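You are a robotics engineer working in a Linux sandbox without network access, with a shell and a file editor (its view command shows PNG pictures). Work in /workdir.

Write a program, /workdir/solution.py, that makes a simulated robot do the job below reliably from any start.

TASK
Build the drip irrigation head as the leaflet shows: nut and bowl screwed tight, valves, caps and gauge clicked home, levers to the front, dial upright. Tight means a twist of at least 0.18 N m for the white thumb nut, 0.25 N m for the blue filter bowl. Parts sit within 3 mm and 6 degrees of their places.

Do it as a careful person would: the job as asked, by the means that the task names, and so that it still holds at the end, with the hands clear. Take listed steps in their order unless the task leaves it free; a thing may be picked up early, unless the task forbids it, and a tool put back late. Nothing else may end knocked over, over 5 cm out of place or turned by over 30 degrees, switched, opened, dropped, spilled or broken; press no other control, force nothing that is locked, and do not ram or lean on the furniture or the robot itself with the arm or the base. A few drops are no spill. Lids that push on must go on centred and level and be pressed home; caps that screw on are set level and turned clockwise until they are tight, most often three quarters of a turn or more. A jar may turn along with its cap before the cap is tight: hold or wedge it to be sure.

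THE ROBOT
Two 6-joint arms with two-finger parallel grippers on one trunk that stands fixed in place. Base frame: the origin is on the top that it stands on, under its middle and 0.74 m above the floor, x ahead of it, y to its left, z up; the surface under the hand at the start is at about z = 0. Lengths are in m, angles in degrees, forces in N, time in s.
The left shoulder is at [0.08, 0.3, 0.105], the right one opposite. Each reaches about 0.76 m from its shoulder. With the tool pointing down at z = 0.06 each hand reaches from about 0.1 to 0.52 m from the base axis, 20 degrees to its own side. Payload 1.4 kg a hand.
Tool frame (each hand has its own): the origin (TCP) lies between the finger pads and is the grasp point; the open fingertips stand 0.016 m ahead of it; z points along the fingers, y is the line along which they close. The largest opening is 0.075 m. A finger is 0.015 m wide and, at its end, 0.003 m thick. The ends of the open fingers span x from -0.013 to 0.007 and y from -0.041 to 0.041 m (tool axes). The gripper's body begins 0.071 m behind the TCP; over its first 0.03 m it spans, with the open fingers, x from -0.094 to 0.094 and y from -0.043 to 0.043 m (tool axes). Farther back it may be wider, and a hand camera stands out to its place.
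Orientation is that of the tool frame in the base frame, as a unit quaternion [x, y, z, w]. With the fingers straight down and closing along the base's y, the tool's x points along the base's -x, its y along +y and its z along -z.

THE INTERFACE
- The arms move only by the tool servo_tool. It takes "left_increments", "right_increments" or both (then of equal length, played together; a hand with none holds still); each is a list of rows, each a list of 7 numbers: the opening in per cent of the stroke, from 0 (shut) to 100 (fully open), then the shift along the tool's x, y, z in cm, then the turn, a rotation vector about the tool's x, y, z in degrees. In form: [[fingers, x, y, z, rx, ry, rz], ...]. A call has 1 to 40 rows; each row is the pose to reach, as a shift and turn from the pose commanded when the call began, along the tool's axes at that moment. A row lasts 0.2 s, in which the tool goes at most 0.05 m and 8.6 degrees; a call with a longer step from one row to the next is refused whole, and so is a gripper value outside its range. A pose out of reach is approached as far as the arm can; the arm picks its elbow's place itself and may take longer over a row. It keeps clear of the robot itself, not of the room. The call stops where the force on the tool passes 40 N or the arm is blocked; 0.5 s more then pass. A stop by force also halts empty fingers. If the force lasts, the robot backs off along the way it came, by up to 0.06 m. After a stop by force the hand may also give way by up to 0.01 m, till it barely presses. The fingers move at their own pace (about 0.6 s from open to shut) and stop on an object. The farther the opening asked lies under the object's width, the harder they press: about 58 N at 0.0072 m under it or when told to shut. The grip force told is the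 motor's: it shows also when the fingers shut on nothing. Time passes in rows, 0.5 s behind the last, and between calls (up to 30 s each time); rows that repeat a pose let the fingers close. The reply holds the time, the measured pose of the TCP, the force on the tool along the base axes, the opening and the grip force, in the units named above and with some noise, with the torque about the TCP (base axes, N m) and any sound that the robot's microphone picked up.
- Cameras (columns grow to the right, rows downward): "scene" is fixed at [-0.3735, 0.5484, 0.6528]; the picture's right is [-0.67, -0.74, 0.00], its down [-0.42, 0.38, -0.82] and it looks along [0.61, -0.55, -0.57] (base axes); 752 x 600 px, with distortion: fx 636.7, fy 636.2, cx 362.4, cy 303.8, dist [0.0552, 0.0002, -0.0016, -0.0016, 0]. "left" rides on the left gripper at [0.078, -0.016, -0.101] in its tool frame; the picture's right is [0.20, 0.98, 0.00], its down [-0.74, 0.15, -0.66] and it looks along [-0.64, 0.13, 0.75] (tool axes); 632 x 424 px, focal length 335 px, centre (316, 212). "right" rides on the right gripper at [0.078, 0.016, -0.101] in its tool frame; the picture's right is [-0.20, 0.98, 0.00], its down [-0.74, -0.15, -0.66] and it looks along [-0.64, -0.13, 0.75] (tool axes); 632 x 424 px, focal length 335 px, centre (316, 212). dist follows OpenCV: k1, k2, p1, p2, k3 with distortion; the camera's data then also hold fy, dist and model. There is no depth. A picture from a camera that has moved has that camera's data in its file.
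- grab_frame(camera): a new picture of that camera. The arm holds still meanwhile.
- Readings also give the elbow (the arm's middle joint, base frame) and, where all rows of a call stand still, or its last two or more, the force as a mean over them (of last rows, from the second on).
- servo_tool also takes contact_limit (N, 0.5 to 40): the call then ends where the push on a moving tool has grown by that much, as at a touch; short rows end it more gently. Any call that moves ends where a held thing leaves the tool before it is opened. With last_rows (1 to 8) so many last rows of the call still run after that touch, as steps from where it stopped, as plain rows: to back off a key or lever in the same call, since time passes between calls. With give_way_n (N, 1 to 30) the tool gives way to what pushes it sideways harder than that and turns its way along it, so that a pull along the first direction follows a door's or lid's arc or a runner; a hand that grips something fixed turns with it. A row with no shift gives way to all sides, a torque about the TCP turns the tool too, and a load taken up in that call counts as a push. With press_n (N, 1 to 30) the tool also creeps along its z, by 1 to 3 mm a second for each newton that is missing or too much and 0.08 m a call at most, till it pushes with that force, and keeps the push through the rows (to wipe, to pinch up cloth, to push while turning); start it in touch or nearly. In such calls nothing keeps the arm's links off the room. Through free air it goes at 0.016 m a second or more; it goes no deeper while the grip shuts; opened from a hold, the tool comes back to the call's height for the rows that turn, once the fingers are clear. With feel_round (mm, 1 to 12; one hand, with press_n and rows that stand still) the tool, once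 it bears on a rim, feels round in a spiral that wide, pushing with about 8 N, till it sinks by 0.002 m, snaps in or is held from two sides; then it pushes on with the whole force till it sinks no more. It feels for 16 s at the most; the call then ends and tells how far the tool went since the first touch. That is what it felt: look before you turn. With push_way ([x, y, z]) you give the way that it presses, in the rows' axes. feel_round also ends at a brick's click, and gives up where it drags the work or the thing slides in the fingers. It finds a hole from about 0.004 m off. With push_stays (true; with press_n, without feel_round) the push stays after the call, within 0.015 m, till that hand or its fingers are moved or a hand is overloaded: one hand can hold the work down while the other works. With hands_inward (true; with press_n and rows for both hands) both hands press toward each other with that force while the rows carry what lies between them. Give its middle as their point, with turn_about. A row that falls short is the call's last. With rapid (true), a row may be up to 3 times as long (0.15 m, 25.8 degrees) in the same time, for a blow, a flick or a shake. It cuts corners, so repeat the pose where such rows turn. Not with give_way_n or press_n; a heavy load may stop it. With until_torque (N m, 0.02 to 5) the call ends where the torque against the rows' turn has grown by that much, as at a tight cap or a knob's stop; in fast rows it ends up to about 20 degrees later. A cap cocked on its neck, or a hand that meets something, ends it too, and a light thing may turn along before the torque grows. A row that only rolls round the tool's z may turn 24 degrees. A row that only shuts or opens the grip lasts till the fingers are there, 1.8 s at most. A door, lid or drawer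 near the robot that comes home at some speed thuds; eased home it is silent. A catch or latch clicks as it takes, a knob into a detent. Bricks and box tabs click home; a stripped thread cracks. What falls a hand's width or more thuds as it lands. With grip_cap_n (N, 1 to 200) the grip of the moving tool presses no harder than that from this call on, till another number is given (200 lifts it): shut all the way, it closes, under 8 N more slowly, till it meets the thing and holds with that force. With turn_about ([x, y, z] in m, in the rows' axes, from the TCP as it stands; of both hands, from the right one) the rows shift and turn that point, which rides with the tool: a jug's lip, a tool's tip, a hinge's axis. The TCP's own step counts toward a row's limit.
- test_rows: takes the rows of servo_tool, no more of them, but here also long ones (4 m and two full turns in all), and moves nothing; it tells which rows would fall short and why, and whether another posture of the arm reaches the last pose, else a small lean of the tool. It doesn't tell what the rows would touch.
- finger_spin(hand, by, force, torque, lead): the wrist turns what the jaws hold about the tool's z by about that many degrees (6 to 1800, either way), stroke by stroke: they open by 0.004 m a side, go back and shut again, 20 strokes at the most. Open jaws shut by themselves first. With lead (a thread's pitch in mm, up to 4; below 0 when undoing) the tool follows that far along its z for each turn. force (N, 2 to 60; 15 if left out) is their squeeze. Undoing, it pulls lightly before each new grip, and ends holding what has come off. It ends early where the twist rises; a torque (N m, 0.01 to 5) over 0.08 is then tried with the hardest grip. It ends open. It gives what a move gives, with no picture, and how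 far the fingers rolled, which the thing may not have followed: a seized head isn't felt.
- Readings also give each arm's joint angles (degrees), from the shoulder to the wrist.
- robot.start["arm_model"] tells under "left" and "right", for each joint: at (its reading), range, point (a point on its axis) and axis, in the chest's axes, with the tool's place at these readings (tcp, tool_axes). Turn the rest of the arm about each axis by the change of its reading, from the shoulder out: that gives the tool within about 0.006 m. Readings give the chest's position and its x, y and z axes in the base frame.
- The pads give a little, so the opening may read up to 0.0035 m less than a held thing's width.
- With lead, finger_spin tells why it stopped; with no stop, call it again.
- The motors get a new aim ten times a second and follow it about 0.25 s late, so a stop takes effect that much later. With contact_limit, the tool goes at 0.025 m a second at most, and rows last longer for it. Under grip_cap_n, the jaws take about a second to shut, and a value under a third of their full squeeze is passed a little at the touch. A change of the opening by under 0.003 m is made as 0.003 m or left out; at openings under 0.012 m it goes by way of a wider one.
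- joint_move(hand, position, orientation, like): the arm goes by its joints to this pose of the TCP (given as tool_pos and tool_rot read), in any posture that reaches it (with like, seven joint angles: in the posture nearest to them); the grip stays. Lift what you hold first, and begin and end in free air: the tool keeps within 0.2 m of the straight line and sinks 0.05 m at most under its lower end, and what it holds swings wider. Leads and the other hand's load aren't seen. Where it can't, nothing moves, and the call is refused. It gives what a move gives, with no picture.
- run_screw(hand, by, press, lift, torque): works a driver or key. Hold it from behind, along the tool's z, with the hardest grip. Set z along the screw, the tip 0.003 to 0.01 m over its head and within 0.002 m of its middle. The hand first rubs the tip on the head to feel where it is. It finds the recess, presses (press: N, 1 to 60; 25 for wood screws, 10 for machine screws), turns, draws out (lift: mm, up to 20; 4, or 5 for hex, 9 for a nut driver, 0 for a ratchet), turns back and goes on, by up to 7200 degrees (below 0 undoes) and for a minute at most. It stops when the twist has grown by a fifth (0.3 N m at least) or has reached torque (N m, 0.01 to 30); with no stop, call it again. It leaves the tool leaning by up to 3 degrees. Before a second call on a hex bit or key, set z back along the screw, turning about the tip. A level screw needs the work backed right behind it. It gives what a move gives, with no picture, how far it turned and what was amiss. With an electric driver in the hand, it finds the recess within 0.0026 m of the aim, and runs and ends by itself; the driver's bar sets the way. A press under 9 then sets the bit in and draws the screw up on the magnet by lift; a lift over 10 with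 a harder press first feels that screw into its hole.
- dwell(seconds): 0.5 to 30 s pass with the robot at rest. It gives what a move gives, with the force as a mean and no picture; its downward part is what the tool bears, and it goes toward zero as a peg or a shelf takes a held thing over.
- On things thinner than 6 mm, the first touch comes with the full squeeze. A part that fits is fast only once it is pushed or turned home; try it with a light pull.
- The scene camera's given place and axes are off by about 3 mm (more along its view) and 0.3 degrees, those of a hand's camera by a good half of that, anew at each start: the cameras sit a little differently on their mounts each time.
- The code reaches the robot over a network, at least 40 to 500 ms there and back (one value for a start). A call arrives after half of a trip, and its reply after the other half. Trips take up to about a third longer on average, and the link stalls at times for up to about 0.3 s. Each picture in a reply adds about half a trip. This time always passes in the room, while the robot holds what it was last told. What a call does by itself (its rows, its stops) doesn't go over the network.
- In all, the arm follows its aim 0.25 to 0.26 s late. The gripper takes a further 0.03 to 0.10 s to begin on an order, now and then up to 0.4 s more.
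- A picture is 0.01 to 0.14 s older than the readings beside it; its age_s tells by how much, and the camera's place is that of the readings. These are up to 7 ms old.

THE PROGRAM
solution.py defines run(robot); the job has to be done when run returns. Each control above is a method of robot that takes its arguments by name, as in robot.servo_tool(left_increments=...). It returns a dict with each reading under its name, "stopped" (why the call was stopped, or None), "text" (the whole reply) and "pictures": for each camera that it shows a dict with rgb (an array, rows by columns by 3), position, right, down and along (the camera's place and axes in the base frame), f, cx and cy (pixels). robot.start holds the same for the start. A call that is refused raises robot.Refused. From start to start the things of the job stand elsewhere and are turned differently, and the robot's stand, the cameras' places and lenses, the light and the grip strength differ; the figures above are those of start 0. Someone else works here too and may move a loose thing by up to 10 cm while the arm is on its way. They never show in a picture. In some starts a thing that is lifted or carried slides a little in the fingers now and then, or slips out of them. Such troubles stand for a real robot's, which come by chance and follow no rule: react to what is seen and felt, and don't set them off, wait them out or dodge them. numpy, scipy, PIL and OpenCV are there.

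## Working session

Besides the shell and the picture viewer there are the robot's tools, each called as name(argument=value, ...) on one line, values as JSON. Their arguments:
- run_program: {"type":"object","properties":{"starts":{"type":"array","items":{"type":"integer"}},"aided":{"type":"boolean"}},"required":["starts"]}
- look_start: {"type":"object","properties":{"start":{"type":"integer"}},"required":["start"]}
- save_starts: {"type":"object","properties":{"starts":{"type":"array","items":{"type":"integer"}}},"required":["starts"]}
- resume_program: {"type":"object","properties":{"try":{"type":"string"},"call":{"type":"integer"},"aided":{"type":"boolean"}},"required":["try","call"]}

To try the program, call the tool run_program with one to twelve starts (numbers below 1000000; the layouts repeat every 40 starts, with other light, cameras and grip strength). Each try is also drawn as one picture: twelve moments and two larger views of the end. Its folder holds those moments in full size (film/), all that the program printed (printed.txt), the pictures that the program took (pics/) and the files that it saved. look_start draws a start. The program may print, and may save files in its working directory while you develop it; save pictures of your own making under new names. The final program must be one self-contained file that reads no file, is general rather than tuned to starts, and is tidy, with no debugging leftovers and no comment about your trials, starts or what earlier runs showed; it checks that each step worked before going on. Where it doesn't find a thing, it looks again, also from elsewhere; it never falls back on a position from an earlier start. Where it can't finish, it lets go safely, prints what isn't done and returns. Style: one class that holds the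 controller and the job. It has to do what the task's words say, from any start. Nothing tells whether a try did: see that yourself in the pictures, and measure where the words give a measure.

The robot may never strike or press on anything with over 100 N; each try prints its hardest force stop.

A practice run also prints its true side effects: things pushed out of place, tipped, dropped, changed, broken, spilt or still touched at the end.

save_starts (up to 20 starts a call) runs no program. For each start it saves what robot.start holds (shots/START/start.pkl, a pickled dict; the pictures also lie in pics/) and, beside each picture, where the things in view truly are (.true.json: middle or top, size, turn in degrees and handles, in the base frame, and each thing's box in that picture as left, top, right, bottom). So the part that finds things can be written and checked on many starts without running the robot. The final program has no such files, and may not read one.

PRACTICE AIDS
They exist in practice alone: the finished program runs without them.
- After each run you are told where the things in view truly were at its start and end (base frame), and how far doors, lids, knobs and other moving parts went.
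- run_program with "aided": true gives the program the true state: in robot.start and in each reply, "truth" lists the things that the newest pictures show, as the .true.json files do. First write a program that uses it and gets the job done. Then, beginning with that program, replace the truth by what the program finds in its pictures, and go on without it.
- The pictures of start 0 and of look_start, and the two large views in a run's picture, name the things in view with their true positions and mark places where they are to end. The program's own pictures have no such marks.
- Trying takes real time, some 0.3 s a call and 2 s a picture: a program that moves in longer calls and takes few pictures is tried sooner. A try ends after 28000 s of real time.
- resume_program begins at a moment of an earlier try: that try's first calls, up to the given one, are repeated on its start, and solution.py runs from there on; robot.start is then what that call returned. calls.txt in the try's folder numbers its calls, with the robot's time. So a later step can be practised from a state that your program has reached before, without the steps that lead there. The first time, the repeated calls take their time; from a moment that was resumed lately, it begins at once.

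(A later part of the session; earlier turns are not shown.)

View /workdir/v/m0.png

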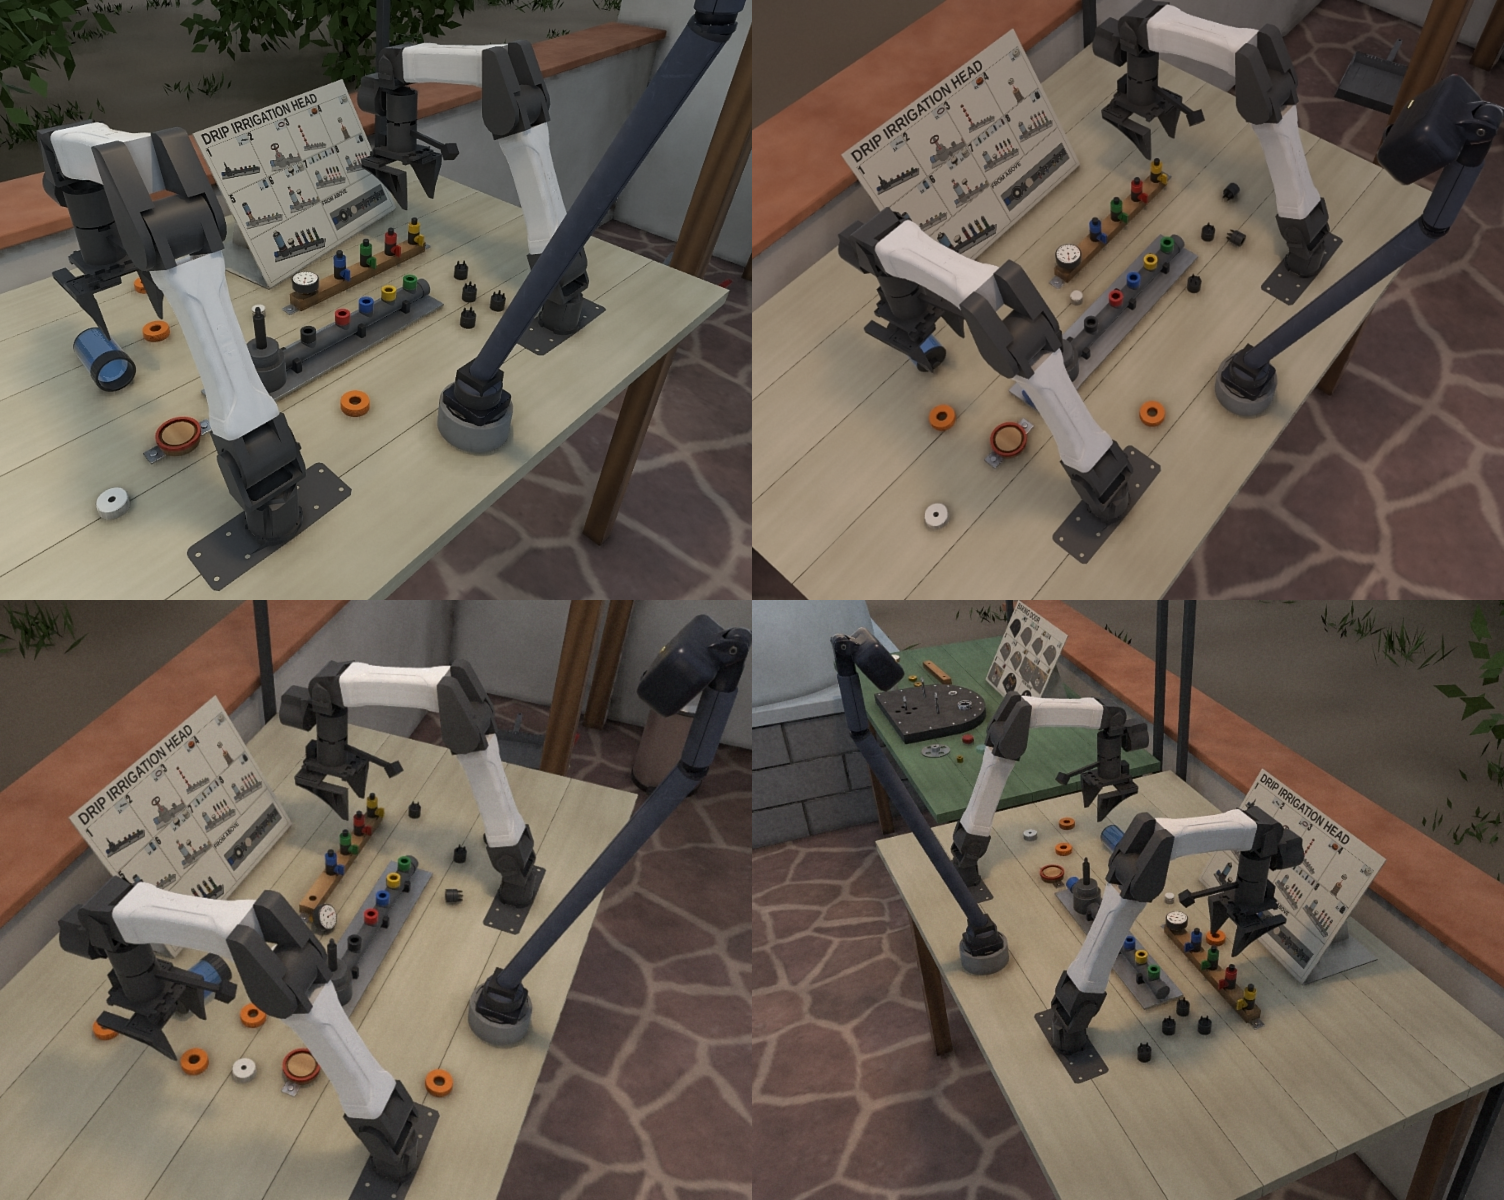

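View /workdir/v/z.png

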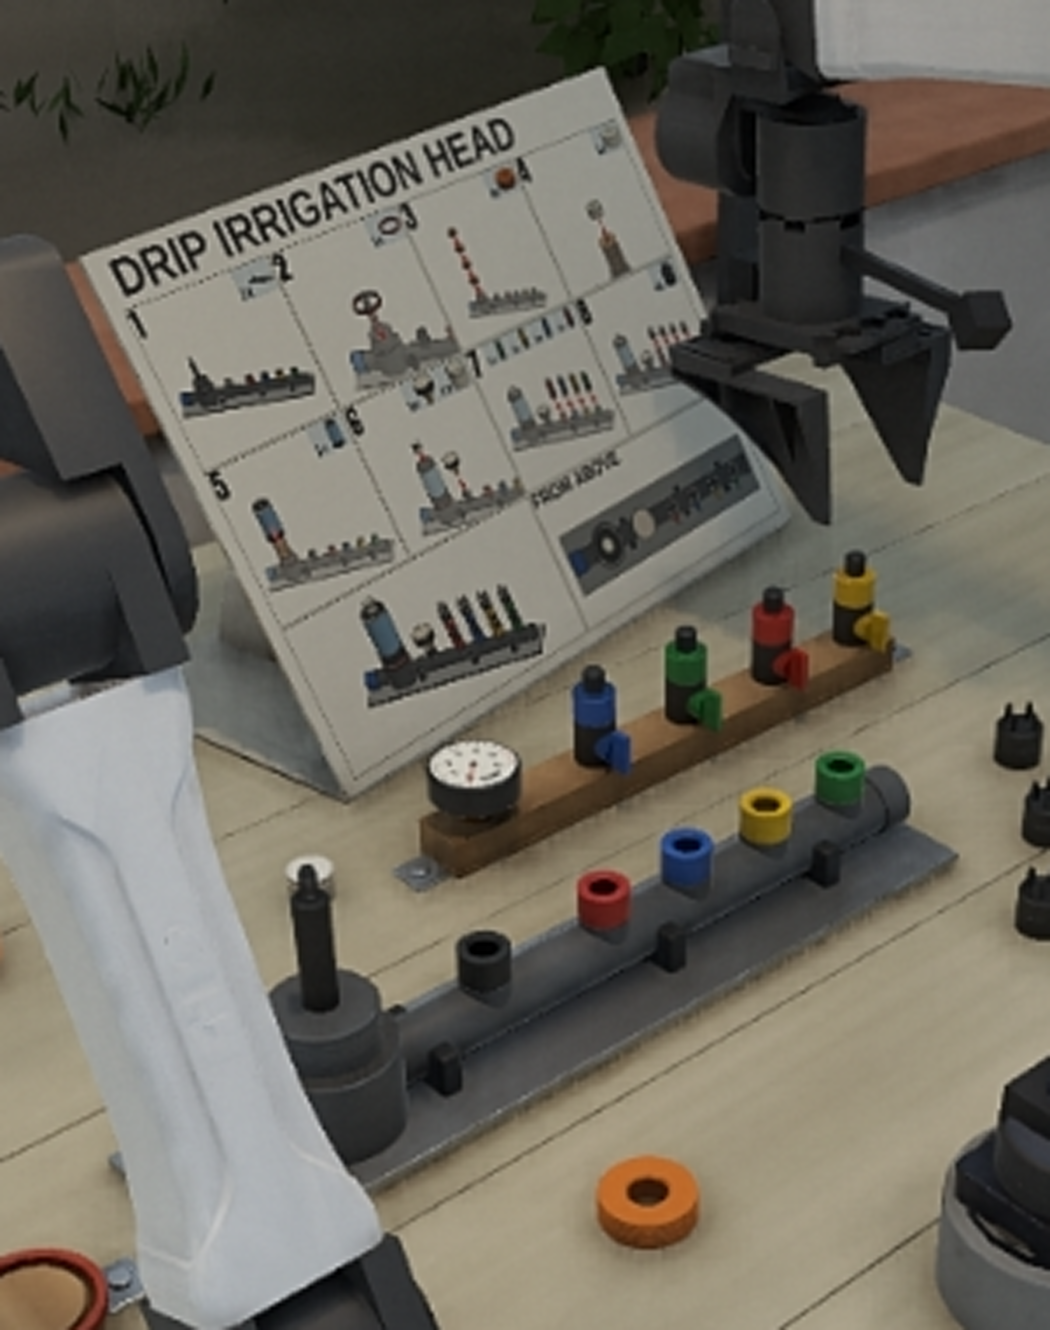

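```bash
cd /workdir; cat > tab.py <<'E'
import json,glob,pickle
for s in range(40):
    th={}
    for c in ['scene','left','right']:
        for t in json.load(open(f'shots/{s}/pics/000_{c}.true.json'))['things']:
            th[(t['name'],tuple(t['centre']))]=t
    d=pickle.load(open(f'shots/{s}/start.pkl','rb'))
    p=d['pictures']['scene']
    print('==',s,'cam',p['position'],round(p['f']), len(th))
    out=[]
    for (n,c),t in sorted(th.items()):
        short={'black outlet head':'H','blue filter bowl':'BOWL','orange filter pack':'P','pressure gauge':'G','red sealing ring':'RING','small white cap':'CAP','white thumb nut':'NUT'}.get(n,n[:3])
        out.append(f"{short}({c[0]:.3f},{c[1]:.3f},{c[2]:.3f},y{t['yaw']:.0f}"+(f",t{t['tilt']}" if t['tilt'] else '')+')')
    print(' '.join(out))
E
python3 tab.py
```

```text
== 0 cam [-0.3735  0.5484  0.6528] 637 16
H(0.160,-0.259,0.016,y-105) H(0.162,-0.180,0.016,y-120) H(0.212,-0.243,0.016,y-97) H(0.272,-0.290,0.016,y-127) BOWL(0.459,0.331,0.029,y-3,t91) blu(0.392,-0.095,0.042,y-90) gre(0.392,-0.160,0.042,y-90) P(0.140,0.098,0.007,y-112) P(0.492,0.230,0.007,y-60) P(0.636,0.175,0.007,y-106) G(0.400,-0.015,0.030,y-90) RING(0.250,0.320,0.015,y-90) red(0.392,-0.225,0.042,y-90) CAP(0.422,0.072,0.009,y136) NUT(0.207,0.432,0.008,y-69) yel(0.392,-0.290,0.042,y-90)
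== 1 cam [-0.2425  0.6779  1.2245] 816 16
H(0.192,-0.127,0.016,y-78) H(0.241,-0.245,0.016,y-96) H(0.265,-0.359,0.013,y-90,t90) BOWL(0.489,0.284,0.029,y168,t91) blu(0.392,-0.095,0.042,y-90) gre(0.392,-0.160,0.042,y-90) P(0.095,0.136,0.007,y-50) P(0.366,0.356,0.007,y76) P(0.385,0.188,0.007,y-25) P(0.502,0.094,0.007,y-14) G(0.400,-0.015,0.030,y-90) RING(0.250,0.320,0.015,y-90) red(0.392,-0.225,0.042,y-90) CAP(0.345,0.030,0.009,y-98) NUT(0.253,0.481,0.008,y150) yel(0.392,-0.290,0.042,y-90)
== 2 cam [-0.1374  0.8534  1.085 ] 816 16
H(0.150,-0.436,0.013,y52,t90) H(0.163,-0.239,0.013,y25,t90) H(0.193,-0.357,0.016,y-97) H(0.329,-0.452,0.016,y-82) BOWL(0.480,0.160,0.029,y74,t91) blu(0.392,-0.195,0.042,y-90) gre(0.392,-0.260,0.042,y-90) P(0.045,0.158,0.007,y131) P(0.371,0.162,0.007,y107) P(0.409,0.278,0.007,y165) P(0.574,0.279,0.007,y112) G(0.368,-0.078,0.017,y46,t57) RING(0.250,0.220,0.015,y-90) red(0.392,-0.325,0.042,y-90) NUT(0.330,0.261,0.008,y-165) yel(0.392,-0.390,0.042,y-90)
== 3 cam [-0.3537 -1.3068  1.1181] 816 16
H(0.166,-0.398,0.016,y-112) H(0.240,-0.359,0.016,y-81) H(0.291,-0.327,0.016,y-87) BOWL(0.444,0.249,0.029,y91,t91) blu(0.392,-0.195,0.042,y-90) gre(0.392,-0.260,0.042,y-90) P(0.322,0.313,0.007,y82) P(0.382,0.425,0.007,y11) P(0.407,0.116,0.007,y-127) P(0.470,-0.167,0.007,y12) G(0.400,-0.115,0.030,y-90) RING(0.250,0.220,0.015,y-90) red(0.392,-0.325,0.042,y-90) CAP(0.453,0.005,0.009,y-41) NUT(0.273,0.414,0.008,y36) yel(0.392,-0.390,0.042,y-90)
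== 4 cam [-0.0288 -1.0786  0.9694] 816 16
H(0.154,-0.358,0.016,y-115) H(0.253,-0.457,0.016,y-69) H(0.301,-0.335,0.016,y-72) H(0.331,-0.393,0.016,y-61) BOWL(0.510,0.308,0.029,y145,t91) blu(0.392,-0.195,0.042,y-90) gre(0.392,-0.260,0.042,y-90) P(0.081,0.006,0.007,y175) P(0.127,0.158,0.007,y-79) P(0.165,0.000,0.007,y5) P(0.480,-0.088,0.007,y102) G(0.398,-0.037,0.024,y-1,t90) RING(0.250,0.220,0.015,y-90) red(0.392,-0.325,0.042,y-90) NUT(0.329,0.253,0.008,y-165) yel(0.392,-0.390,0.042,y-90)
== 5 cam [-0.6897 -1.1947  0.75  ] 816 16
H(0.245,-0.288,0.013,y-23,t90) H(0.299,-0.306,0.016,y-90) H(0.342,-0.399,0.013,y-107,t90) BOWL(0.407,0.269,0.029,y95,t91) blu(0.392,-0.145,0.042,y-90) gre(0.392,-0.210,0.042,y-90) P(0.117,0.055,0.007,y167) P(0.392,0.099,0.007,y151) P(0.472,0.388,0.007,y21) P(0.611,0.083,0.007,y-34) G(0.400,-0.065,0.030,y-90) RING(0.250,0.270,0.015,y-90) red(0.392,-0.275,0.042,y-90) CAP(0.357,0.030,0.009,y-64) NUT(0.248,0.448,0.008,y145) yel(0.392,-0.340,0.042,y-90)
== 6 cam [-0.6978 -1.1635  1.22  ] 816 16
H(0.117,-0.461,0.013,y-176,t90) H(0.174,-0.309,0.016,y-84) H(0.216,-0.467,0.013,y74,t90) H(0.295,-0.428,0.016,y-62) BOWL(0.466,0.156,0.029,y139,t91) blu(0.392,-0.295,0.042,y-90) gre(0.392,-0.360,0.042,y-90) P(0.154,0.129,0.007,y3) P(0.338,0.163,0.007,y-157) P(0.377,0.014,0.007,y-69) G(0.400,-0.215,0.030,y-90) RING(0.250,0.120,0.015,y-90) red(0.392,-0.425,0.042,y-90) CAP(0.365,-0.125,0.009,y-93) NUT(0.348,0.265,0.008,y-77) yel(0.392,-0.490,0.042,y-90)
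== 7 cam [ 0.1058 -0.2809  1.1447] 523 16
H(0.113,-0.552,0.013,y-70,t90) H(0.177,-0.597,0.013,y-8,t90) H(0.178,-0.455,0.016,y-63) BOWL(0.416,-0.053,0.056,y-95) blu(0.392,-0.395,0.042,y-90) gre(0.392,-0.460,0.042,y-90) P(0.138,-0.024,0.007,y-3) P(0.141,-0.195,0.007,y-84) P(0.486,-0.221,0.007,y19) P(0.509,-0.421,0.007,y-135) G(0.400,-0.315,0.030,y-90) RING(0.250,0.020,0.015,y-90) red(0.392,-0.525,0.042,y-90) CAP(0.392,-0.216,0.009,y19) NUT(0.338,0.046,0.008,y38) yel(0.392,-0.590,0.042,y-90)
== 8 cam [-0.2219 -1.0694  1.4886] 816 16
H(0.167,-0.430,0.016,y-59) H(0.258,-0.440,0.016,y-74) H(0.270,-0.331,0.016,y-53) H(0.324,-0.331,0.013,y12,t90) BOWL(0.389,0.159,0.056,y-86) blu(0.392,-0.195,0.042,y-90) gre(0.392,-0.260,0.042,y-90) P(0.165,0.120,0.007,y-152) P(0.466,-0.183,0.007,y168) P(0.497,0.245,0.007,y120) P(0.577,0.145,0.007,y-53) G(0.400,-0.115,0.030,y-90) RING(0.250,0.220,0.015,y-90) red(0.392,-0.325,0.042,y-90) NUT(0.354,0.262,0.008,y-68) yel(0.392,-0.390,0.042,y-90)
== 9 cam [ 0.0684 -1.2403  0.8468] 816 16
H(0.126,-0.442,0.013,y31,t90) H(0.188,-0.361,0.016,y-83) H(0.205,-0.469,0.016,y-66) H(0.260,-0.536,0.016,y-71) BOWL(0.459,0.024,0.056,y-71) blu(0.392,-0.295,0.042,y-90) gre(0.392,-0.360,0.042,y-90) P(0.183,-0.096,0.007,y2) P(0.354,0.228,0.007,y-15) P(0.510,0.162,0.007,y-63) G(0.400,-0.215,0.030,y-90) RING(0.250,0.120,0.015,y-90) red(0.392,-0.425,0.042,y-90) CAP(0.364,-0.014,0.009,y111) NUT(0.352,0.129,0.008,y157) yel(0.392,-0.490,0.042,y-90)
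== 10 cam [-0.013  -0.8778  0.7115] 686 16
H(0.154,-0.422,0.013,y37,t90) H(0.187,-0.337,0.016,y-106) H(0.240,-0.430,0.016,y-108) BOWL(0.476,0.143,0.029,y149,t91) blu(0.392,-0.295,0.042,y-90) gre(0.392,-0.360,0.042,y-90) P(0.124,0.100,0.007,y125) P(0.241,0.300,0.007,y175) P(0.434,-0.035,0.007,y10) P(0.502,-0.005,0.007,y-30) G(0.385,-0.100,0.022,y-140,t180) RING(0.250,0.120,0.015,y-90) red(0.392,-0.425,0.042,y-90) CAP(0.356,-0.068,0.009,y-15) NUT(0.242,0.223,0.008,y-20) yel(0.392,-0.490,0.042,y-90)
== 11 cam [-0.1752  0.846   1.0878] 816 16
H(0.162,-0.234,0.016,y-75) H(0.176,-0.385,0.013,y115,t90) H(0.186,-0.286,0.016,y-75) H(0.304,-0.288,0.013,y-170,t90) BOWL(0.470,0.230,0.056,y-102) blu(0.392,-0.145,0.042,y-90) gre(0.392,-0.210,0.042,y-90) lea(0.656,-0.120,0.133,y-96) P(0.388,0.281,0.007,y-166) P(0.433,0.399,0.007,y167) P(0.479,0.066,0.007,y-84) G(0.400,-0.065,0.030,y-90) RING(0.250,0.270,0.015,y-90) red(0.392,-0.275,0.042,y-90) NUT(0.397,0.198,0.008,y161) yel(0.392,-0.340,0.042,y-90)
== 12 cam [-0.1224 -0.2859  0.9328] 604 16
H(0.156,-0.137,0.013,y-46,t90) H(0.166,-0.216,0.016,y-103) H(0.250,-0.180,0.016,y-114) H(0.303,-0.148,0.016,y-121) BOWL(0.366,0.445,0.056,y-51) blu(0.392,0.005,0.042,y-90) gre(0.392,-0.060,0.042,y-90) P(0.165,0.245,0.007,y21) P(0.168,0.371,0.007,y110) P(0.178,0.114,0.007,y-100) P(0.470,0.217,0.007,y150) G(0.400,0.085,0.030,y-90) RING(0.250,0.420,0.015,y-90) red(0.392,-0.125,0.042,y-90) CAP(0.368,0.211,0.009,y106) yel(0.392,-0.190,0.042,y-90)
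== 13 cam [-0.5691  0.8609  1.0634] 816 16
H(0.064,-0.063,0.016,y-126) H(0.128,0.008,0.016,y-80) H(0.142,-0.082,0.016,y-82) H(0.168,-0.160,0.016,y-55) BOWL(0.347,0.366,0.056,y-105) blu(0.342,0.055,0.042,y-90) gre(0.342,-0.010,0.042,y-90) P(0.055,0.438,0.007,y135) P(0.344,0.599,0.007,y124) P(0.435,0.453,0.007,y19) P(0.493,0.305,0.007,y-81) RING(0.200,0.470,0.015,y-90) red(0.342,-0.075,0.042,y-90) CAP(0.323,0.218,0.009,y136) NUT(0.282,0.474,0.008,y-85) yel(0.342,-0.140,0.042,y-90)
== 14 cam [-0.0142 -0.4845  1.1204] 489 16
H(0.134,-0.509,0.016,y-70) H(0.140,-0.592,0.013,y-132,t90) H(0.331,-0.642,0.016,y-56) H(0.342,-0.553,0.016,y-95) BOWL(0.410,0.003,0.056,y-106) blu(0.392,-0.395,0.042,y-90) gre(0.392,-0.460,0.042,y-90) P(0.412,-0.120,0.007,y8) P(0.470,-0.307,0.007,y-108) P(0.518,0.121,0.007,y-38) P(0.548,0.045,0.007,y-171) G(0.400,-0.315,0.030,y-90) RING(0.250,0.020,0.015,y-90) red(0.392,-0.525,0.042,y-90) NUT(0.402,0.099,0.008,y59) yel(0.392,-0.590,0.042,y-90)
== 15 cam [-0.403   1.3682  0.6459] 816 16
H(0.134,-0.017,0.013,y25,t90) H(0.179,-0.108,0.016,y-83) H(0.198,-0.028,0.016,y-95) BOWL(0.416,0.541,0.029,y-175,t91) blu(0.392,0.105,0.042,y-90) gre(0.392,0.040,0.042,y-90) P(0.128,0.423,0.007,y-158) P(0.162,0.281,0.007,y175) P(0.388,0.349,0.007,y-31) P(0.489,0.688,0.007,y-79) G(0.441,0.216,0.017,y113,t57) RING(0.250,0.520,0.015,y-90) red(0.392,-0.025,0.042,y-90) CAP(0.345,0.284,0.009,y-96) NUT(0.310,0.640,0.008,y107) yel(0.392,-0.090,0.042,y-90)
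== 16 cam [-0.0906  0.0282  0.6381] 298 16
H(0.119,-0.053,0.013,y159,t90) H(0.238,-0.097,0.013,y173,t90) H(0.296,-0.042,0.013,y40,t90) BOWL(0.346,0.511,0.056,y-113) blu(0.392,0.105,0.042,y-90) gre(0.392,0.040,0.042,y-90) P(0.126,0.142,0.007,y-65) P(0.222,0.700,0.007,y64) P(0.399,0.672,0.007,y-116) P(0.432,0.501,0.007,y30) G(0.400,0.185,0.030,y-90) RING(0.250,0.520,0.015,y-90) red(0.392,-0.025,0.042,y-90) CAP(0.387,0.295,0.009,y62) NUT(0.309,0.607,0.008,y-58) yel(0.392,-0.090,0.042,y-90)
== 17 cam [-0.337   0.6112  0.6957] 759 16
H(0.229,-0.281,0.016,y-111) H(0.252,-0.220,0.016,y-90) H(0.295,-0.369,0.013,y-117,t90) BOWL(0.465,0.207,0.029,y-60,t91) blu(0.392,-0.095,0.042,y-90) gre(0.392,-0.160,0.042,y-90) P(0.121,0.212,0.007,y105) P(0.177,0.032,0.007,y71) P(0.226,0.461,0.007,y119) P(0.337,0.469,0.007,y73) G(0.454,0.037,0.022,y158,t180) RING(0.250,0.320,0.015,y-90) red(0.392,-0.225,0.042,y-90) CAP(0.428,0.099,0.009,y-115) NUT(0.382,0.353,0.008,y56) yel(0.392,-0.290,0.042,y-90)
== 18 cam [-0.5649 -0.8458  1.4339] 816 16
H(0.126,-0.060,0.016,y-61) H(0.237,-0.072,0.013,y-71,t90) H(0.325,-0.027,0.013,y-176,t90) BOWL(0.443,0.415,0.029,y-99,t91) blu(0.392,0.105,0.042,y-90) gre(0.392,0.040,0.042,y-90) P(0.061,0.466,0.007,y-57) P(0.458,0.072,0.007,y174) P(0.525,0.431,0.007,y-109) P(0.652,0.432,0.007,y-41) G(0.425,0.244,0.017,y153,t59) RING(0.250,0.520,0.015,y-90) red(0.392,-0.025,0.042,y-90) CAP(0.357,0.292,0.009,y178) NUT(0.355,0.510,0.008,y61) yel(0.392,-0.090,0.042,y-90)
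== 19 cam [-0.3768 -0.5535  1.0715] 816 16
H(0.099,0.021,0.016,y-104) H(0.214,-0.094,0.013,y17,t90) H(0.251,-0.036,0.016,y-101) H(0.331,-0.045,0.016,y-122) BOWL(0.426,0.470,0.056,y-112) blu(0.392,0.105,0.042,y-90) dri(0.270,0.230,0.070,y-90) gre(0.392,0.040,0.042,y-90) P(0.325,0.636,0.007,y-85) P(0.436,0.336,0.007,y-159) P(0.573,0.539,0.007,y173) G(0.374,0.228,0.017,y85,t57) RING(0.250,0.520,0.015,y-90) red(0.392,-0.025,0.042,y-90) CAP(0.359,0.287,0.009,y63) yel(0.337,-0.116,0.010,y-72,t90)
== 20 cam [-0.2452 -0.3412  0.913 ] 748 16
H(0.057,0.150,0.013,y-58,t90) H(0.105,-0.027,0.013,y-52,t90) H(0.171,0.024,0.016,y-116) H(0.290,-0.007,0.016,y-54) BOWL(0.350,0.445,0.029,y75,t91) blu(0.342,0.155,0.042,y-90) gre(0.342,0.090,0.042,y-90) P(0.035,0.446,0.007,y119) P(0.066,0.610,0.007,y-49) P(0.485,0.520,0.007,y171) G(0.350,0.235,0.030,y-90) RING(0.200,0.570,0.015,y-90) red(0.342,0.025,0.042,y-90) CAP(0.352,0.355,0.009,y11) NUT(0.209,0.703,0.008,y-112) yel(0.342,-0.040,0.042,y-90)
== 21 cam [0.1179 0.0793 1.1219] 603 16
H(0.147,-0.162,0.013,y6,t90) H(0.170,-0.254,0.016,y-121) H(0.224,-0.240,0.013,y176,t90) H(0.301,-0.278,0.016,y-70) BOWL(0.560,0.166,0.056,y-63) blu(0.392,-0.095,0.042,y-90) gre(0.392,-0.160,0.042,y-90) P(0.154,0.015,0.007,y176) P(0.385,0.481,0.007,y22) P(0.397,0.292,0.007,y-29) P(0.476,0.129,0.007,y104) G(0.400,-0.015,0.030,y-90) RING(0.250,0.320,0.015,y-90) red(0.392,-0.225,0.042,y-90) CAP(0.442,0.046,0.009,y-122) yel(0.392,-0.290,0.042,y-90)
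== 22 cam [-0.1884  0.6412  0.7812] 609 16
H(0.152,-0.280,0.013,y-153,t90) H(0.227,-0.349,0.013,y-143,t90) H(0.269,-0.247,0.016,y-116) H(0.288,-0.298,0.016,y-94) BOWL(0.399,0.249,0.029,y69,t91) blu(0.392,-0.095,0.042,y-90) dri(0.270,0.030,0.070,y-90) gre(0.392,-0.160,0.042,y-90) P(0.240,0.417,0.007,y-116) P(0.476,0.399,0.007,y99) P(0.592,0.232,0.007,y19) G(0.400,-0.015,0.030,y-90) RING(0.250,0.320,0.015,y-90) red(0.392,-0.225,0.042,y-90) NUT(0.309,0.445,0.008,y37) yel(0.392,-0.290,0.042,y-90)
== 23 cam [-0.0096  0.7684  1.2179] 816 16
H(0.158,-0.245,0.013,y-18,t90) H(0.216,-0.255,0.013,y-16,t90) H(0.271,-0.252,0.013,y90,t90) H(0.283,-0.344,0.016,y-91) BOWL(0.392,0.214,0.056,y-106) blu(0.392,-0.095,0.042,y-90) gre(0.392,-0.160,0.042,y-90) P(0.127,0.110,0.007,y130) P(0.448,0.084,0.007,y44) P(0.534,0.411,0.007,y121) P(0.602,0.207,0.007,y145) G(0.400,-0.015,0.030,y-90) RING(0.250,0.320,0.015,y-90) red(0.392,-0.225,0.042,y-90) NUT(0.428,0.339,0.008,y-81) yel(0.392,-0.290,0.042,y-90)
== 24 cam [-0.1723 -0.331   0.931 ] 572 16
H(0.123,-0.096,0.016,y-54) H(0.179,-0.181,0.016,y-123) H(0.316,-0.132,0.013,y-132,t90) BOWL(0.458,0.340,0.029,y-115,t91) blu(0.392,0.005,0.042,y-90) gre(0.392,-0.060,0.042,y-90) P(0.331,0.484,0.007,y25) P(0.473,0.153,0.007,y0) P(0.480,0.055,0.007,y168) P(0.589,0.427,0.007,y-50) G(0.359,0.111,0.024,y100,t90) RING(0.250,0.420,0.015,y-90) red(0.392,-0.125,0.042,y-90) CAP(0.354,0.201,0.009,y-110) NUT(0.404,0.461,0.008,y101) yel(0.392,-0.190,0.042,y-90)
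== 25 cam [-0.2612 -0.8197  0.4538] 680 16
H(0.162,-0.255,0.016,y-72) H(0.190,-0.433,0.016,y-73) H(0.305,-0.382,0.016,y-88) H(0.311,-0.332,0.013,y93,t90) BOWL(0.539,0.139,0.029,y89,t91) blu(0.392,-0.195,0.042,y-90) gre(0.392,-0.260,0.042,y-90) P(0.139,0.207,0.007,y-63) P(0.157,-0.076,0.007,y48) P(0.363,0.155,0.007,y79) G(0.439,-0.069,0.017,y-81,t57) RING(0.250,0.220,0.015,y-90) red(0.392,-0.325,0.042,y-90) CAP(0.356,-0.056,0.009,y-93) NUT(0.350,0.348,0.008,y-153) yel(0.392,-0.390,0.042,y-90)
== 26 cam [-0.0899 -0.0788  1.4798] 778 16
H(0.103,-0.429,0.016,y-112) H(0.114,-0.613,0.016,y-84) H(0.186,-0.457,0.016,y-89) BOWL(0.483,-0.038,0.029,y40,t91) blu(0.392,-0.395,0.042,y-90) gre(0.392,-0.460,0.042,y-90) P(0.151,0.074,0.007,y168) P(0.163,-0.088,0.007,y162) P(0.326,0.130,0.007,y-122) P(0.420,-0.172,0.007,y-91) G(0.400,-0.315,0.030,y-90) RING(0.250,0.020,0.015,y-90) red(0.392,-0.525,0.042,y-90) CAP(0.372,-0.229,0.009,y28) NUT(0.327,0.057,0.008,y162) yel(0.392,-0.590,0.042,y-90)
== 27 cam [-0.2326  1.3157  0.4416] 816 16
H(0.112,-0.184,0.016,y-70) H(0.166,-0.140,0.016,y-85) H(0.226,-0.315,0.016,y-68) BOWL(0.451,0.306,0.029,y-22,t91) blu(0.392,-0.095,0.042,y-90) gre(0.345,-0.157,0.010,y-84,t88) P(0.197,0.429,0.007,y113) P(0.346,0.505,0.007,y-150) P(0.498,-0.054,0.007,y46) P(0.583,0.396,0.007,y33) G(0.384,0.062,0.022,y-143) RING(0.250,0.320,0.015,y-90) red(0.392,-0.225,0.042,y-90) CAP(0.402,0.175,0.009,y-109) NUT(0.342,0.372,0.008,y-55) yel(0.392,-0.290,0.042,y-90)
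== 28 cam [-0.5381 -1.2363  1.1447] 816 16
H(0.143,-0.333,0.013,y-139,t90) H(0.156,-0.416,0.016,y-60) H(0.252,-0.350,0.016,y-119) H(0.336,-0.344,0.016,y-97) BOWL(0.516,0.199,0.029,y-91,t91) blu(0.392,-0.195,0.042,y-90) dri(0.270,-0.070,0.070,y-90) gre(0.392,-0.260,0.042,y-90) P(0.163,-0.012,0.007,y67) P(0.368,0.148,0.007,y-11) P(0.473,-0.058,0.007,y9) G(0.400,-0.115,0.030,y-90) RING(0.250,0.220,0.015,y-90) red(0.392,-0.325,0.042,y-90) NUT(0.280,0.323,0.008,y-68) yel(0.392,-0.390,0.042,y-90)
== 29 cam [-0.1943 -1.2666  0.5064] 816 16
H(0.176,-0.438,0.013,y70,t90) H(0.214,-0.356,0.013,y16,t90) H(0.306,-0.351,0.013,y18,t90) BOWL(0.485,0.219,0.029,y-18,t91) blu(0.392,-0.195,0.042,y-90) gre(0.392,-0.260,0.042,y-90) P(0.317,0.333,0.007,y39) P(0.371,0.176,0.007,y-52) P(0.387,0.013,0.007,y-125) P(0.448,0.090,0.007,y-177) G(0.400,-0.115,0.030,y-90) RING(0.250,0.220,0.015,y-90) red(0.392,-0.325,0.042,y-90) CAP(0.395,-0.054,0.009,y79) NUT(0.194,0.352,0.008,y137) yel(0.392,-0.390,0.042,y-90)
== 30 cam [-0.3006 -0.3614  0.8935] 602 16
H(0.129,-0.015,0.016,y-110) H(0.169,-0.171,0.016,y-77) H(0.175,-0.096,0.016,y-90) H(0.218,-0.117,0.016,y-100) BOWL(0.343,0.462,0.029,y-26,t91) blu(0.342,0.055,0.042,y-90) gre(0.342,-0.010,0.042,y-90) P(0.055,0.147,0.007,y114) P(0.450,0.333,0.007,y-14) P(0.487,0.461,0.007,y165) G(0.350,0.135,0.030,y-90) RING(0.200,0.470,0.015,y-90) red(0.342,-0.075,0.042,y-90) CAP(0.306,0.311,0.009,y-110) NUT(0.326,0.672,0.008,y-64) yel(0.342,-0.140,0.042,y-90)
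== 31 cam [-0.6686 -1.0701  1.1352] 816 16
H(0.184,-0.277,0.016,y-127) H(0.229,-0.387,0.016,y-88) H(0.311,-0.339,0.016,y-76) BOWL(0.460,0.247,0.029,y-147,t91) blu(0.392,-0.195,0.042,y-90) gre(0.392,-0.260,0.042,y-90) P(0.099,0.115,0.007,y-175) P(0.128,0.040,0.007,y21) P(0.396,0.065,0.007,y-8) P(0.412,0.143,0.007,y56) G(0.400,-0.115,0.030,y-90) RING(0.250,0.220,0.015,y-90) red(0.392,-0.325,0.042,y-90) CAP(0.364,-0.048,0.009,y-37) NUT(0.348,0.274,0.008,y29) yel(0.392,-0.390,0.042,y-90)
== 32 cam [0.0745 0.452  0.9021] 622 16
H(0.169,-0.314,0.016,y-119) H(0.196,-0.456,0.013,y-13,t90) H(0.252,-0.475,0.016,y-87) H(0.311,-0.479,0.016,y-88) BOWL(0.406,0.054,0.056,y-104) blu(0.392,-0.295,0.042,y-90) gre(0.392,-0.360,0.042,y-90) P(0.119,0.166,0.007,y-135) P(0.387,-0.079,0.007,y-114) P(0.433,0.271,0.007,y12) P(0.517,-0.046,0.007,y-129) G(0.400,-0.215,0.030,y-90) RING(0.250,0.120,0.015,y-90) red(0.392,-0.425,0.042,y-90) CAP(0.360,-0.158,0.009,y7) yel(0.392,-0.490,0.042,y-90)
== 33 cam [-0.3835  0.7263  1.2166] 790 16
H(0.087,-0.162,0.016,y-117) H(0.174,-0.214,0.013,y132,t90) H(0.248,-0.193,0.016,y-107) BOWL(0.377,0.342,0.029,y163,t91) blu(0.342,-0.045,0.042,y-90) gre(0.342,-0.110,0.042,y-90) P(0.326,0.574,0.007,y58) P(0.378,0.475,0.007,y-153) P(0.398,0.229,0.007,y-131) P(0.526,0.341,0.007,y-45) G(0.312,0.025,0.017,y-113,t57) RING(0.200,0.370,0.015,y-90) red(0.342,-0.175,0.042,y-90) CAP(0.338,0.117,0.009,y162) NUT(0.158,0.500,0.008,y-180) yel(0.342,-0.240,0.042,y-90)
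== 34 cam [-0.055   0.3574  0.9594] 641 16
H(0.151,-0.436,0.013,y-106,t90) H(0.228,-0.431,0.016,y-63) H(0.284,-0.432,0.013,y-23,t90) BOWL(0.516,0.162,0.029,y54,t91) blu(0.392,-0.295,0.042,y-90) gre(0.392,-0.360,0.042,y-90) P(0.095,0.099,0.007,y25) P(0.145,-0.013,0.007,y-124) P(0.289,0.217,0.007,y-58) P(0.388,0.131,0.007,y-86) G(0.400,-0.215,0.030,y-90) RING(0.250,0.120,0.015,y-90) red(0.392,-0.425,0.042,y-90) CAP(0.424,-0.097,0.009,y-126) NUT(0.223,0.249,0.008,y-1) yel(0.392,-0.490,0.042,y-90)
== 35 cam [-0.1346  0.4213  0.8644] 696 16
H(0.164,-0.379,0.016,y-108) H(0.252,-0.402,0.016,y-64) H(0.296,-0.351,0.016,y-79) H(0.389,-0.467,0.013,y-65,t90) BOWL(0.450,0.153,0.029,y-62,t91) blu(0.392,-0.195,0.042,y-90) gre(0.392,-0.260,0.042,y-90) P(0.164,0.172,0.007,y151) P(0.231,0.320,0.007,y-102) P(0.474,-0.214,0.007,y-60) P(0.492,-0.090,0.007,y-47) G(0.429,-0.074,0.017,y112,t59) RING(0.250,0.220,0.015,y-90) red(0.392,-0.325,0.042,y-90) CAP(0.439,0.002,0.009,y-179) yel(0.392,-0.390,0.042,y-90)
== 36 cam [-0.567   1.2102  1.0649] 816 16
H(0.168,-0.327,0.016,y-78) H(0.169,-0.253,0.013,y4,t90) H(0.221,-0.308,0.013,y106,t90) H(0.320,-0.395,0.016,y-124) BOWL(0.500,0.306,0.029,y-139,t91) blu(0.392,-0.145,0.042,y-90) gre(0.392,-0.210,0.042,y-90) P(0.357,0.397,0.007,y51) P(0.387,0.299,0.007,y-121) P(0.416,0.180,0.007,y-96) P(0.474,0.087,0.007,y-163) RING(0.250,0.270,0.015,y-90) red(0.392,-0.275,0.042,y-90) CAP(0.400,0.112,0.009,y-110) NUT(0.222,0.403,0.008,y-71) yel(0.392,-0.340,0.042,y-90)
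== 37 cam [-0.1865 -1.0041  1.1285] 816 16
H(0.172,-0.411,0.016,y-101) H(0.183,-0.299,0.016,y-107) H(0.240,-0.370,0.013,y157,t90) BOWL(0.505,0.134,0.029,y-136,t91) blu(0.392,-0.195,0.042,y-90) gre(0.392,-0.260,0.042,y-90) P(0.086,0.091,0.007,y90) P(0.359,0.181,0.007,y-178) P(0.483,-0.034,0.007,y44) P(0.574,0.284,0.007,y-178) G(0.400,-0.115,0.030,y-90) RING(0.250,0.220,0.015,y-90) red(0.392,-0.325,0.042,y-90) CAP(0.352,0.105,0.009,y43) NUT(0.342,0.271,0.008,y-77) yel(0.392,-0.390,0.042,y-90)
== 38 cam [-0.2534 -0.8476  1.0532] 816 16
H(0.148,-0.284,0.013,y97,t90) H(0.172,-0.434,0.013,y-38,t90) H(0.189,-0.376,0.016,y-117) H(0.221,-0.329,0.016,y-85) BOWL(0.460,0.139,0.029,y12,t91) blu(0.392,-0.195,0.042,y-90) gre(0.392,-0.260,0.042,y-90) P(0.112,0.114,0.007,y-90) P(0.259,0.338,0.007,y-165) P(0.335,0.434,0.007,y-98) P(0.456,0.000,0.007,y61) RING(0.250,0.220,0.015,y-90) red(0.392,-0.325,0.042,y-90) CAP(0.357,0.048,0.009,y19) NUT(0.358,0.250,0.008,y117) yel(0.392,-0.390,0.042,y-90)
== 39 cam [-0.0815 -0.9755  1.4349] 816 16
H(0.187,-0.212,0.013,y-12,t90) H(0.239,-0.321,0.016,y-98) H(0.253,-0.268,0.016,y-117) H(0.303,-0.243,0.016,y-84) BOWL(0.441,0.360,0.029,y37,t91) gre(0.392,-0.160,0.042,y-90) P(0.092,0.067,0.007,y-126) P(0.177,0.273,0.007,y-87) P(0.194,0.446,0.007,y-63) P(0.452,0.136,0.007,y-49) G(0.400,-0.015,0.030,y-90) RING(0.250,0.320,0.015,y-90) red(0.392,-0.225,0.042,y-90) CAP(0.384,0.098,0.009,y141) NUT(0.290,0.428,0.008,y154) yel(0.392,-0.290,0.042,y-90)
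```

```bash
cd /workdir; cat > kin.py <<'E'
import numpy as np, pickle
from scipy.spatial.transform import Rotation as Rot
class Arm:
    def __init__(s, m, chest):
        idx=[0,1,3,4,5,6]
        s.at=np.radians(np.array(m['at'])[idx]); s.rng=np.radians(np.array(m['range'])[idx])
        s.p=np.array(m['point'])[idx]+chest; a=np.array(m['axis'])[idx]; s.a=a/np.linalg.norm(a,axis=1)[:,None]
        s.tcp=np.array(m['tcp'])+chest; R=np.array(m['tool_axes']).T
        u,_,v=np.linalg.svd(R); s.R=u@v
    def fk(s,q,full=False):
        R=np.eye(3); t=np.zeros(3); P=[];A=[]
        for i in range(6):
            P.append(R@s.p[i]+t); A.append(R@s.a[i])
            r=Rot.from_rotvec(s.a[i]*(q[i]-s.at[i])).as_matrix()
            t=t+R@(s.p[i]-r@s.p[i]); R=R@r
        if full: return R@s.tcp+t, R@s.R, np.array(P), np.array(A)
        return R@s.tcp+t, R@s.R
    def ik(s,p,R,q0=None):
        q=s.at.copy() if q0 is None else q0.copy()
        for it in range(100):
            pp,RR,P,A=s.fk(q,True)
            e=np.r_[p-pp,0.2*Rot.from_matrix(R@RR.T).as_rotvec()]
            if np.linalg.norm(e)<1e-5: return q,True
            J=np.vstack([np.cross(A,pp-P).T,0.2*A.T])
            dq=J.T@np.linalg.solve(J@J.T+1e-4*np.eye(6),e)
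            q=q+dq*min(1,0.3/np.abs(dq).max())
        return q,False
if __name__=='__main__':
    np.set_printoptions(precision=4,suppress=True,linewidth=150)
    d=pickle.load(open('shots/0/start.pkl','rb'))
    A=Arm(d['arm_model']['left'],np.array(d['chest position']))
    p,R,P,Ax=A.fk(np.radians([0,0,90,0,90,0]),True); print(p,R,P,Ax,sep='\n')
    p,R,P,Ax=A.fk(np.radians([0,0,90,90,90,0]),True); print(p,R,P,Ax,sep='\n')
    D=np.diag([-1,1,-1.])
    for z in [0.01,0.06,0.1,0.14,0.16,0.18,0.2,0.22,0.25]:
        row=[]
        for r in [0.08,0.12,0.16,0.2,0.25,0.3,0.35,0.4,0.45,0.5,0.52,0.55]:
            q,ok=A.ik(np.array([0.06+r,0.3,z]),D)
            row.append(f'{np.degrees(q[3]):5.0f}' if ok else '    -')
        print(z,''.join(row))
E
python3 kin.py; python3 -c "
import importlib.metadata as m
print([(d.name,d.version) for d in m.distributions()])"
```

```text
[0.5655 0.2999 0.3849]
[[-0.      0.0001  1.    ]
 [-0.      1.     -0.0001]
 [-1.     -0.     -0.    ]]
[[0.0601 0.3    0.064 ]
 [0.0801 0.3    0.1049]
 [0.0801 0.3    0.3689]
 [0.3251 0.3    0.4289]
 [0.3991 0.3    0.4683]
 [0.4344 0.3    0.4288]]
[[ 0.      0.     -1.    ]
 [ 0.      1.      0.    ]
 [ 0.      1.     -0.    ]
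 [ 0.      1.     -0.    ]
 [ 0.     -0.      1.    ]
 [-1.      0.0001  0.    ]]
[0.2811 0.2999 0.1886]
[[-1.     -0.     -0.    ]
 [-0.      1.     -0.0001]
 [ 0.     -0.0001 -1.    ]]
[[0.0601 0.3    0.064 ]
 [0.0801 0.3    0.1049]
 [0.0801 0.3    0.3689]
 [0.3251 0.3    0.4289]
 [0.3646 0.3    0.3549]
 [0.3251 0.3    0.3196]]
[[ 0.      0.     -1.    ]
 [ 0.      1.      0.    ]
 [ 0.      1.     -0.    ]
 [ 0.      1.     -0.    ]
 [ 1.     -0.     -0.    ]
 [ 0.      0.0001  1.    ]]
0.01    57   52   49   48   49   52   57   65   77    -    -    -
0.06    71   65   62   61   61   63   68   75   92    -    -    -
0.1    80   75   72   70   70   72   76   85    -    -    -    -
0.14    88   84   81   79   79   81   86   97    -    -    -    -
0.16    92   88   85   84   84   86   91    -    -    -    -    -
0.18    96   92   90   88   88   91   97    -    -    -    -    -
0.2   100   97   94   93   93   96  104    -    -    -    -    -
0.22   104  101   99   98   98  102  117    -    -    -    -    -
0.25   111  108  106  105  107  113    -    -    -    -    -    -
[('opencv-python-headless', '4.12.0.88'), ('PyOpenGL', '3.1.10'), ('scipy', '1.16.1'), ('pillow', '12.3.0'), ('fsspec', '2024.12.0'), ('numpy', '2.3.5'), ('absl-py', '2.2.2'), ('glfw', '2.10.0'), ('mujoco', '3.10.0'), ('etils', '1.12.0'), ('typing_extensions', '4.15.0'), ('importlib_resources', '6.4.4'), ('zipp', '3.21.0')]
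```

```bash
cd /workdir; cat > solution.py <<'E'
import numpy as np, pickle
from scipy.spatial.transform import Rotation as Rot
D=np.diag([-1,1,-1.])
def tool(yaw,pitch,roll=0):
    return Rot.from_euler('z',yaw,degrees=True).as_matrix()@Rot.from_euler('y',-pitch,degrees=True).as_matrix()@D@Rot.from_euler('z',roll,degrees=True).as_matrix()
def run(robot):
    print(robot.start.keys())
    def jm(h,p,R):
        try:
            r=robot.joint_move(hand=h,position=list(map(float,p)),orientation=Rot.from_matrix(R).as_quat().tolist())
            print('JM',h,p,Rot.from_matrix(R).as_quat().round(3),r['text'])
        except robot.Refused as e:
            print('refused',e)
    def pic(c):
        r=robot.grab_frame(camera=c); print('pic',c,r.keys(),r['pictures'].keys(), r['text'][:200])
    r=robot.servo_tool(left_increments=[[100,0,0,-2,0,0,0],[100,0,0,-4,0,0,0]])
    print(r['text'],r.keys(),r['pictures'].keys())
    r=robot.test_rows(left_increments=[[100,0,0,-2,0,0,0],[100,0,0,-14,0,0,0]])
    print(r)
    jm('right',[0.45,-0.17,0.25],tool(0,35)); pic('right')
    jm('right',[0.47,-0.15,0.17],tool(0,25)); pic('right')
    jm('right',[0.50,-0.14,0.25],tool(0,25)); pic('right')
    jm('right',[0.30,-0.3,0.17],tool(0,0))
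    jm('left',[0.45,0.0,0.25],tool(-10,35)); pic('left')
    jm('left',[0.50,0.03,0.23],tool(-10,25)); pic('left')
    jm('left',[0.46,0.0,0.15],tool(-10,25)); pic('left')
    jm('left',[0.22,0.18,0.17],tool(0,0)); pic('left')
    jm('left',[0.17,0.18,0.12],tool(0,0)); pic('left')
    jm('left',[0.20,0.32,0.12],tool(0,0)); pic('left')
    jm('left',[0.22,0.32,0.06],tool(0,0)); pic('left')
    jm('left',[0.25,0.38,0.16],tool(0,0)); pic('scene')
    jm('right',[0.24,-0.1,0.13],tool(30,0)); pic('right')
    jm('right',[0.34,-0.1,0.13],tool(0,0)); pic('right')
    jm('right',[0.17,-0.25,0.08],tool(0,0)); pic('right')
E
```

```text
(no output)
```

run_program(starts=[0], aided=true)

```text
start 0: the program ran to its end; ended at 21 s after 31 calls; force stops 0; side effects: none; picture: runs/003_start0/film.png
truly, at the start (base frame, m): red sealing ring middle [0.25, 0.32, 0.015], turned -90.0 degrees; orange filter pack middle [0.14, 0.098, 0.007], turned -112.0 degrees; orange filter pack middle [0.636, 0.175, 0.007], turned -106.0 degrees; orange filter pack middle [0.492, 0.23, 0.007], turned -60.0 degrees; white thumb nut middle [0.207, 0.432, 0.008], turned -69.0 degrees; blue filter bowl middle [0.459, 0.331, 0.029], turned -3.0 degrees; small white cap middle [0.422, 0.072, 0.009], turned 136.0 degrees; pressure gauge middle [0.4, -0.015, 0.03], turned -90.0 degrees; red valve middle [0.392, -0.225, 0.042], turned -90.0 degrees; black outlet head middle [0.16, -0.259, 0.016], turned -105.0 degrees; blue valve middle [0.392, -0.095, 0.042], turned -90.0 degrees; black outlet head middle [0.162, -0.18, 0.016], turned -120.0 degrees; yellow valve middle [0.392, -0.29, 0.042], turned -90.0 degrees; black outlet head middle [0.212, -0.243, 0.016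], turned -97.0 degrees; green valve middle [0.392, -0.16, 0.042], turned -90.0 degrees; black outlet head middle [0.272, -0.29, 0.016], turned -127.0 degrees
truly, at the end (base frame, m): red sealing ring middle [0.25, 0.32, 0.015], turned -90.0 degrees; orange filter pack middle [0.14, 0.098, 0.007], turned -112.0 degrees; orange filter pack middle [0.636, 0.175, 0.007], turned -106.0 degrees; orange filter pack middle [0.492, 0.23, 0.007], turned -60.0 degrees; white thumb nut middle [0.207, 0.432, 0.008], turned -69.0 degrees; blue filter bowl middle [0.459, 0.331, 0.029], turned -3.0 degrees; pressure gauge middle [0.4, -0.015, 0.03], turned -90.0 degrees; red valve middle [0.392, -0.225, 0.042], turned -90.0 degrees; black outlet head middle [0.16, -0.259, 0.016], turned -105.0 degrees; blue valve middle [0.392, -0.095, 0.042], turned -90.0 degrees; black outlet head middle [0.162, -0.18, 0.016], turned -120.0 degrees; yellow valve middle [0.392, -0.29, 0.042], turned -90.0 degrees; black outlet head middle [0.212, -0.243, 0.016], turned -97.0 degrees; green valve middle [0.392, -0.16, 0.042], turned -90.0 degrees; black outlet head middle [0.272, -0.29, 0.016], turned -127.0 degrees; drip manifold middle [0.27, 0.03, 0.07], turned -90.0 degrees
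 0.3795, 0.1594]
left_tool_rot: [-0.002, 1.0, 0.004, 0.002]
left_ft_force: [-3.0, -2.2, -2.5]
left_wrist_torque: [0.04, -0.04, 0.03]
left_finger_gap: 0.075
left_grip_force: 0.0
left_joint angles: [-18.6, -5.6, 0.0, 102.1, 83.2, 90.4, -18.4]
left_elbow: [0.0549, 0.298, 0.368]
right_tool_pos: [0.2397, -0.1, 0.1365]
right_tool_rot: [-0.267, 0.964, 0.005, 0.005]
right_ft_force: [-0.1, 0.1, 2.3]
right_wrist_torque: [-0.03, 0.03, 0.04]
right_finger_gap: 0.075
right_grip_force: 0.1
right_joint angles: [45.5, 7.8, 0.0, 93.5, 77.9, 89.7, 14.5]
right_elbow: [0.099, -0.26, 0.367]
chest position: [0.0001, -0.0, 0.1049]
chest axes: [[1.0, 0.0, 0.0], [0.0, 1.0, 0.0], [0.0, 0.0, 1.0]]
pic right dict_keys(['stopped', 'text', 'taken', 'truth', 'pictures']) dict_keys(['right']) taken
JM right [0.34, -0.1, 0.13] [0. 1. 0. 0.] t: 18.3
left_tool_pos: [0.2486, 0.3795, 0.1594]
left_tool_rot: [-0.002, 1.0, 0.004, 0.002]
left_ft_force: [-2.6, -0.7, -2.6]
left_wrist_torque: [0.03, -0.06, 0.03]
left_finger_gap: 0.075
left_grip_force: 0.0
left_joint angles: [-18.6, -5.6, 0.0, 102.1, 83.2, 90.4, -18.4]
left_elbow: [0.0549, 0.298, 0.368]
right_tool_pos: [0.3423, -0.1016, 0.1297]
right_tool_rot: [-0.013, 1.0, 0.007, 0.01]
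right_ft_force: [-3.7, -3.0, -3.3]
right_wrist_torque: [0.06, -0.03, 0.02]
right_finger_gap: 0.075
right_grip_force: 0.1
right_joint angles: [31.4, 23.5, 0.0, 74.8, 80.2, 89.9, 29.9]
right_elbow: [0.1671, -0.2348, 0.3469]
chest position: [0.0001, -0.0, 0.1049]
chest axes: [[1.0, 0.0, 0.0], [0.0, 1.0, 0.0], [0.0, 0.0, 1.0]]
pic right dict_keys(['stopped', 'text', 'taken', 'truth', 'pictures']) dict_keys(['right']) taken
JM right [0.17, -0.25, 0.08] [0. 1. 0. 0.] t: 20.1
left_tool_pos: [0.2487, 0.3795, 0.1595]
left_tool_rot: [-0.002, 1.0, 0.004, 0.002]
left_ft_force: [-2.5, -1.3, -1.8]
left_wrist_torque: [0.01, -0.02, 0.04]
left_finger_gap: 0.075
left_grip_force: 0.0
left_joint angles: [-18.6, -5.6, 0.0, 102.0, 83.2, 90.4, -18.4]
left_elbow: [0.0549, 0.298, 0.368]
right_tool_pos: [0.1667, -0.2508, 0.0828]
right_tool_rot: [0.005, 1.0, -0.005, -0.011]
right_ft_force: [1.5, 1.6, 1.2]
right_wrist_torque: [-0.02, 0.07, -0.01]
right_finger_gap: 0.075
right_grip_force: 0.2
right_joint angles: [18.1, -23.9, 0.0, 133.2, 72.1, 90.1, 18.7]
right_elbow: [-0.023, -0.327, 0.3459]
chest position: [0.0001, -0.0, 0.1049]
chest axes: [[1.0, -0.0001, 0.0], [0.0001, 1.0, 0.0], [0.0, 0.0, 1.0]]
pic right dict_keys(['stopped', 'text', 'taken', 'truth', 'pictures']) dict_keys(['right']) taken
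```

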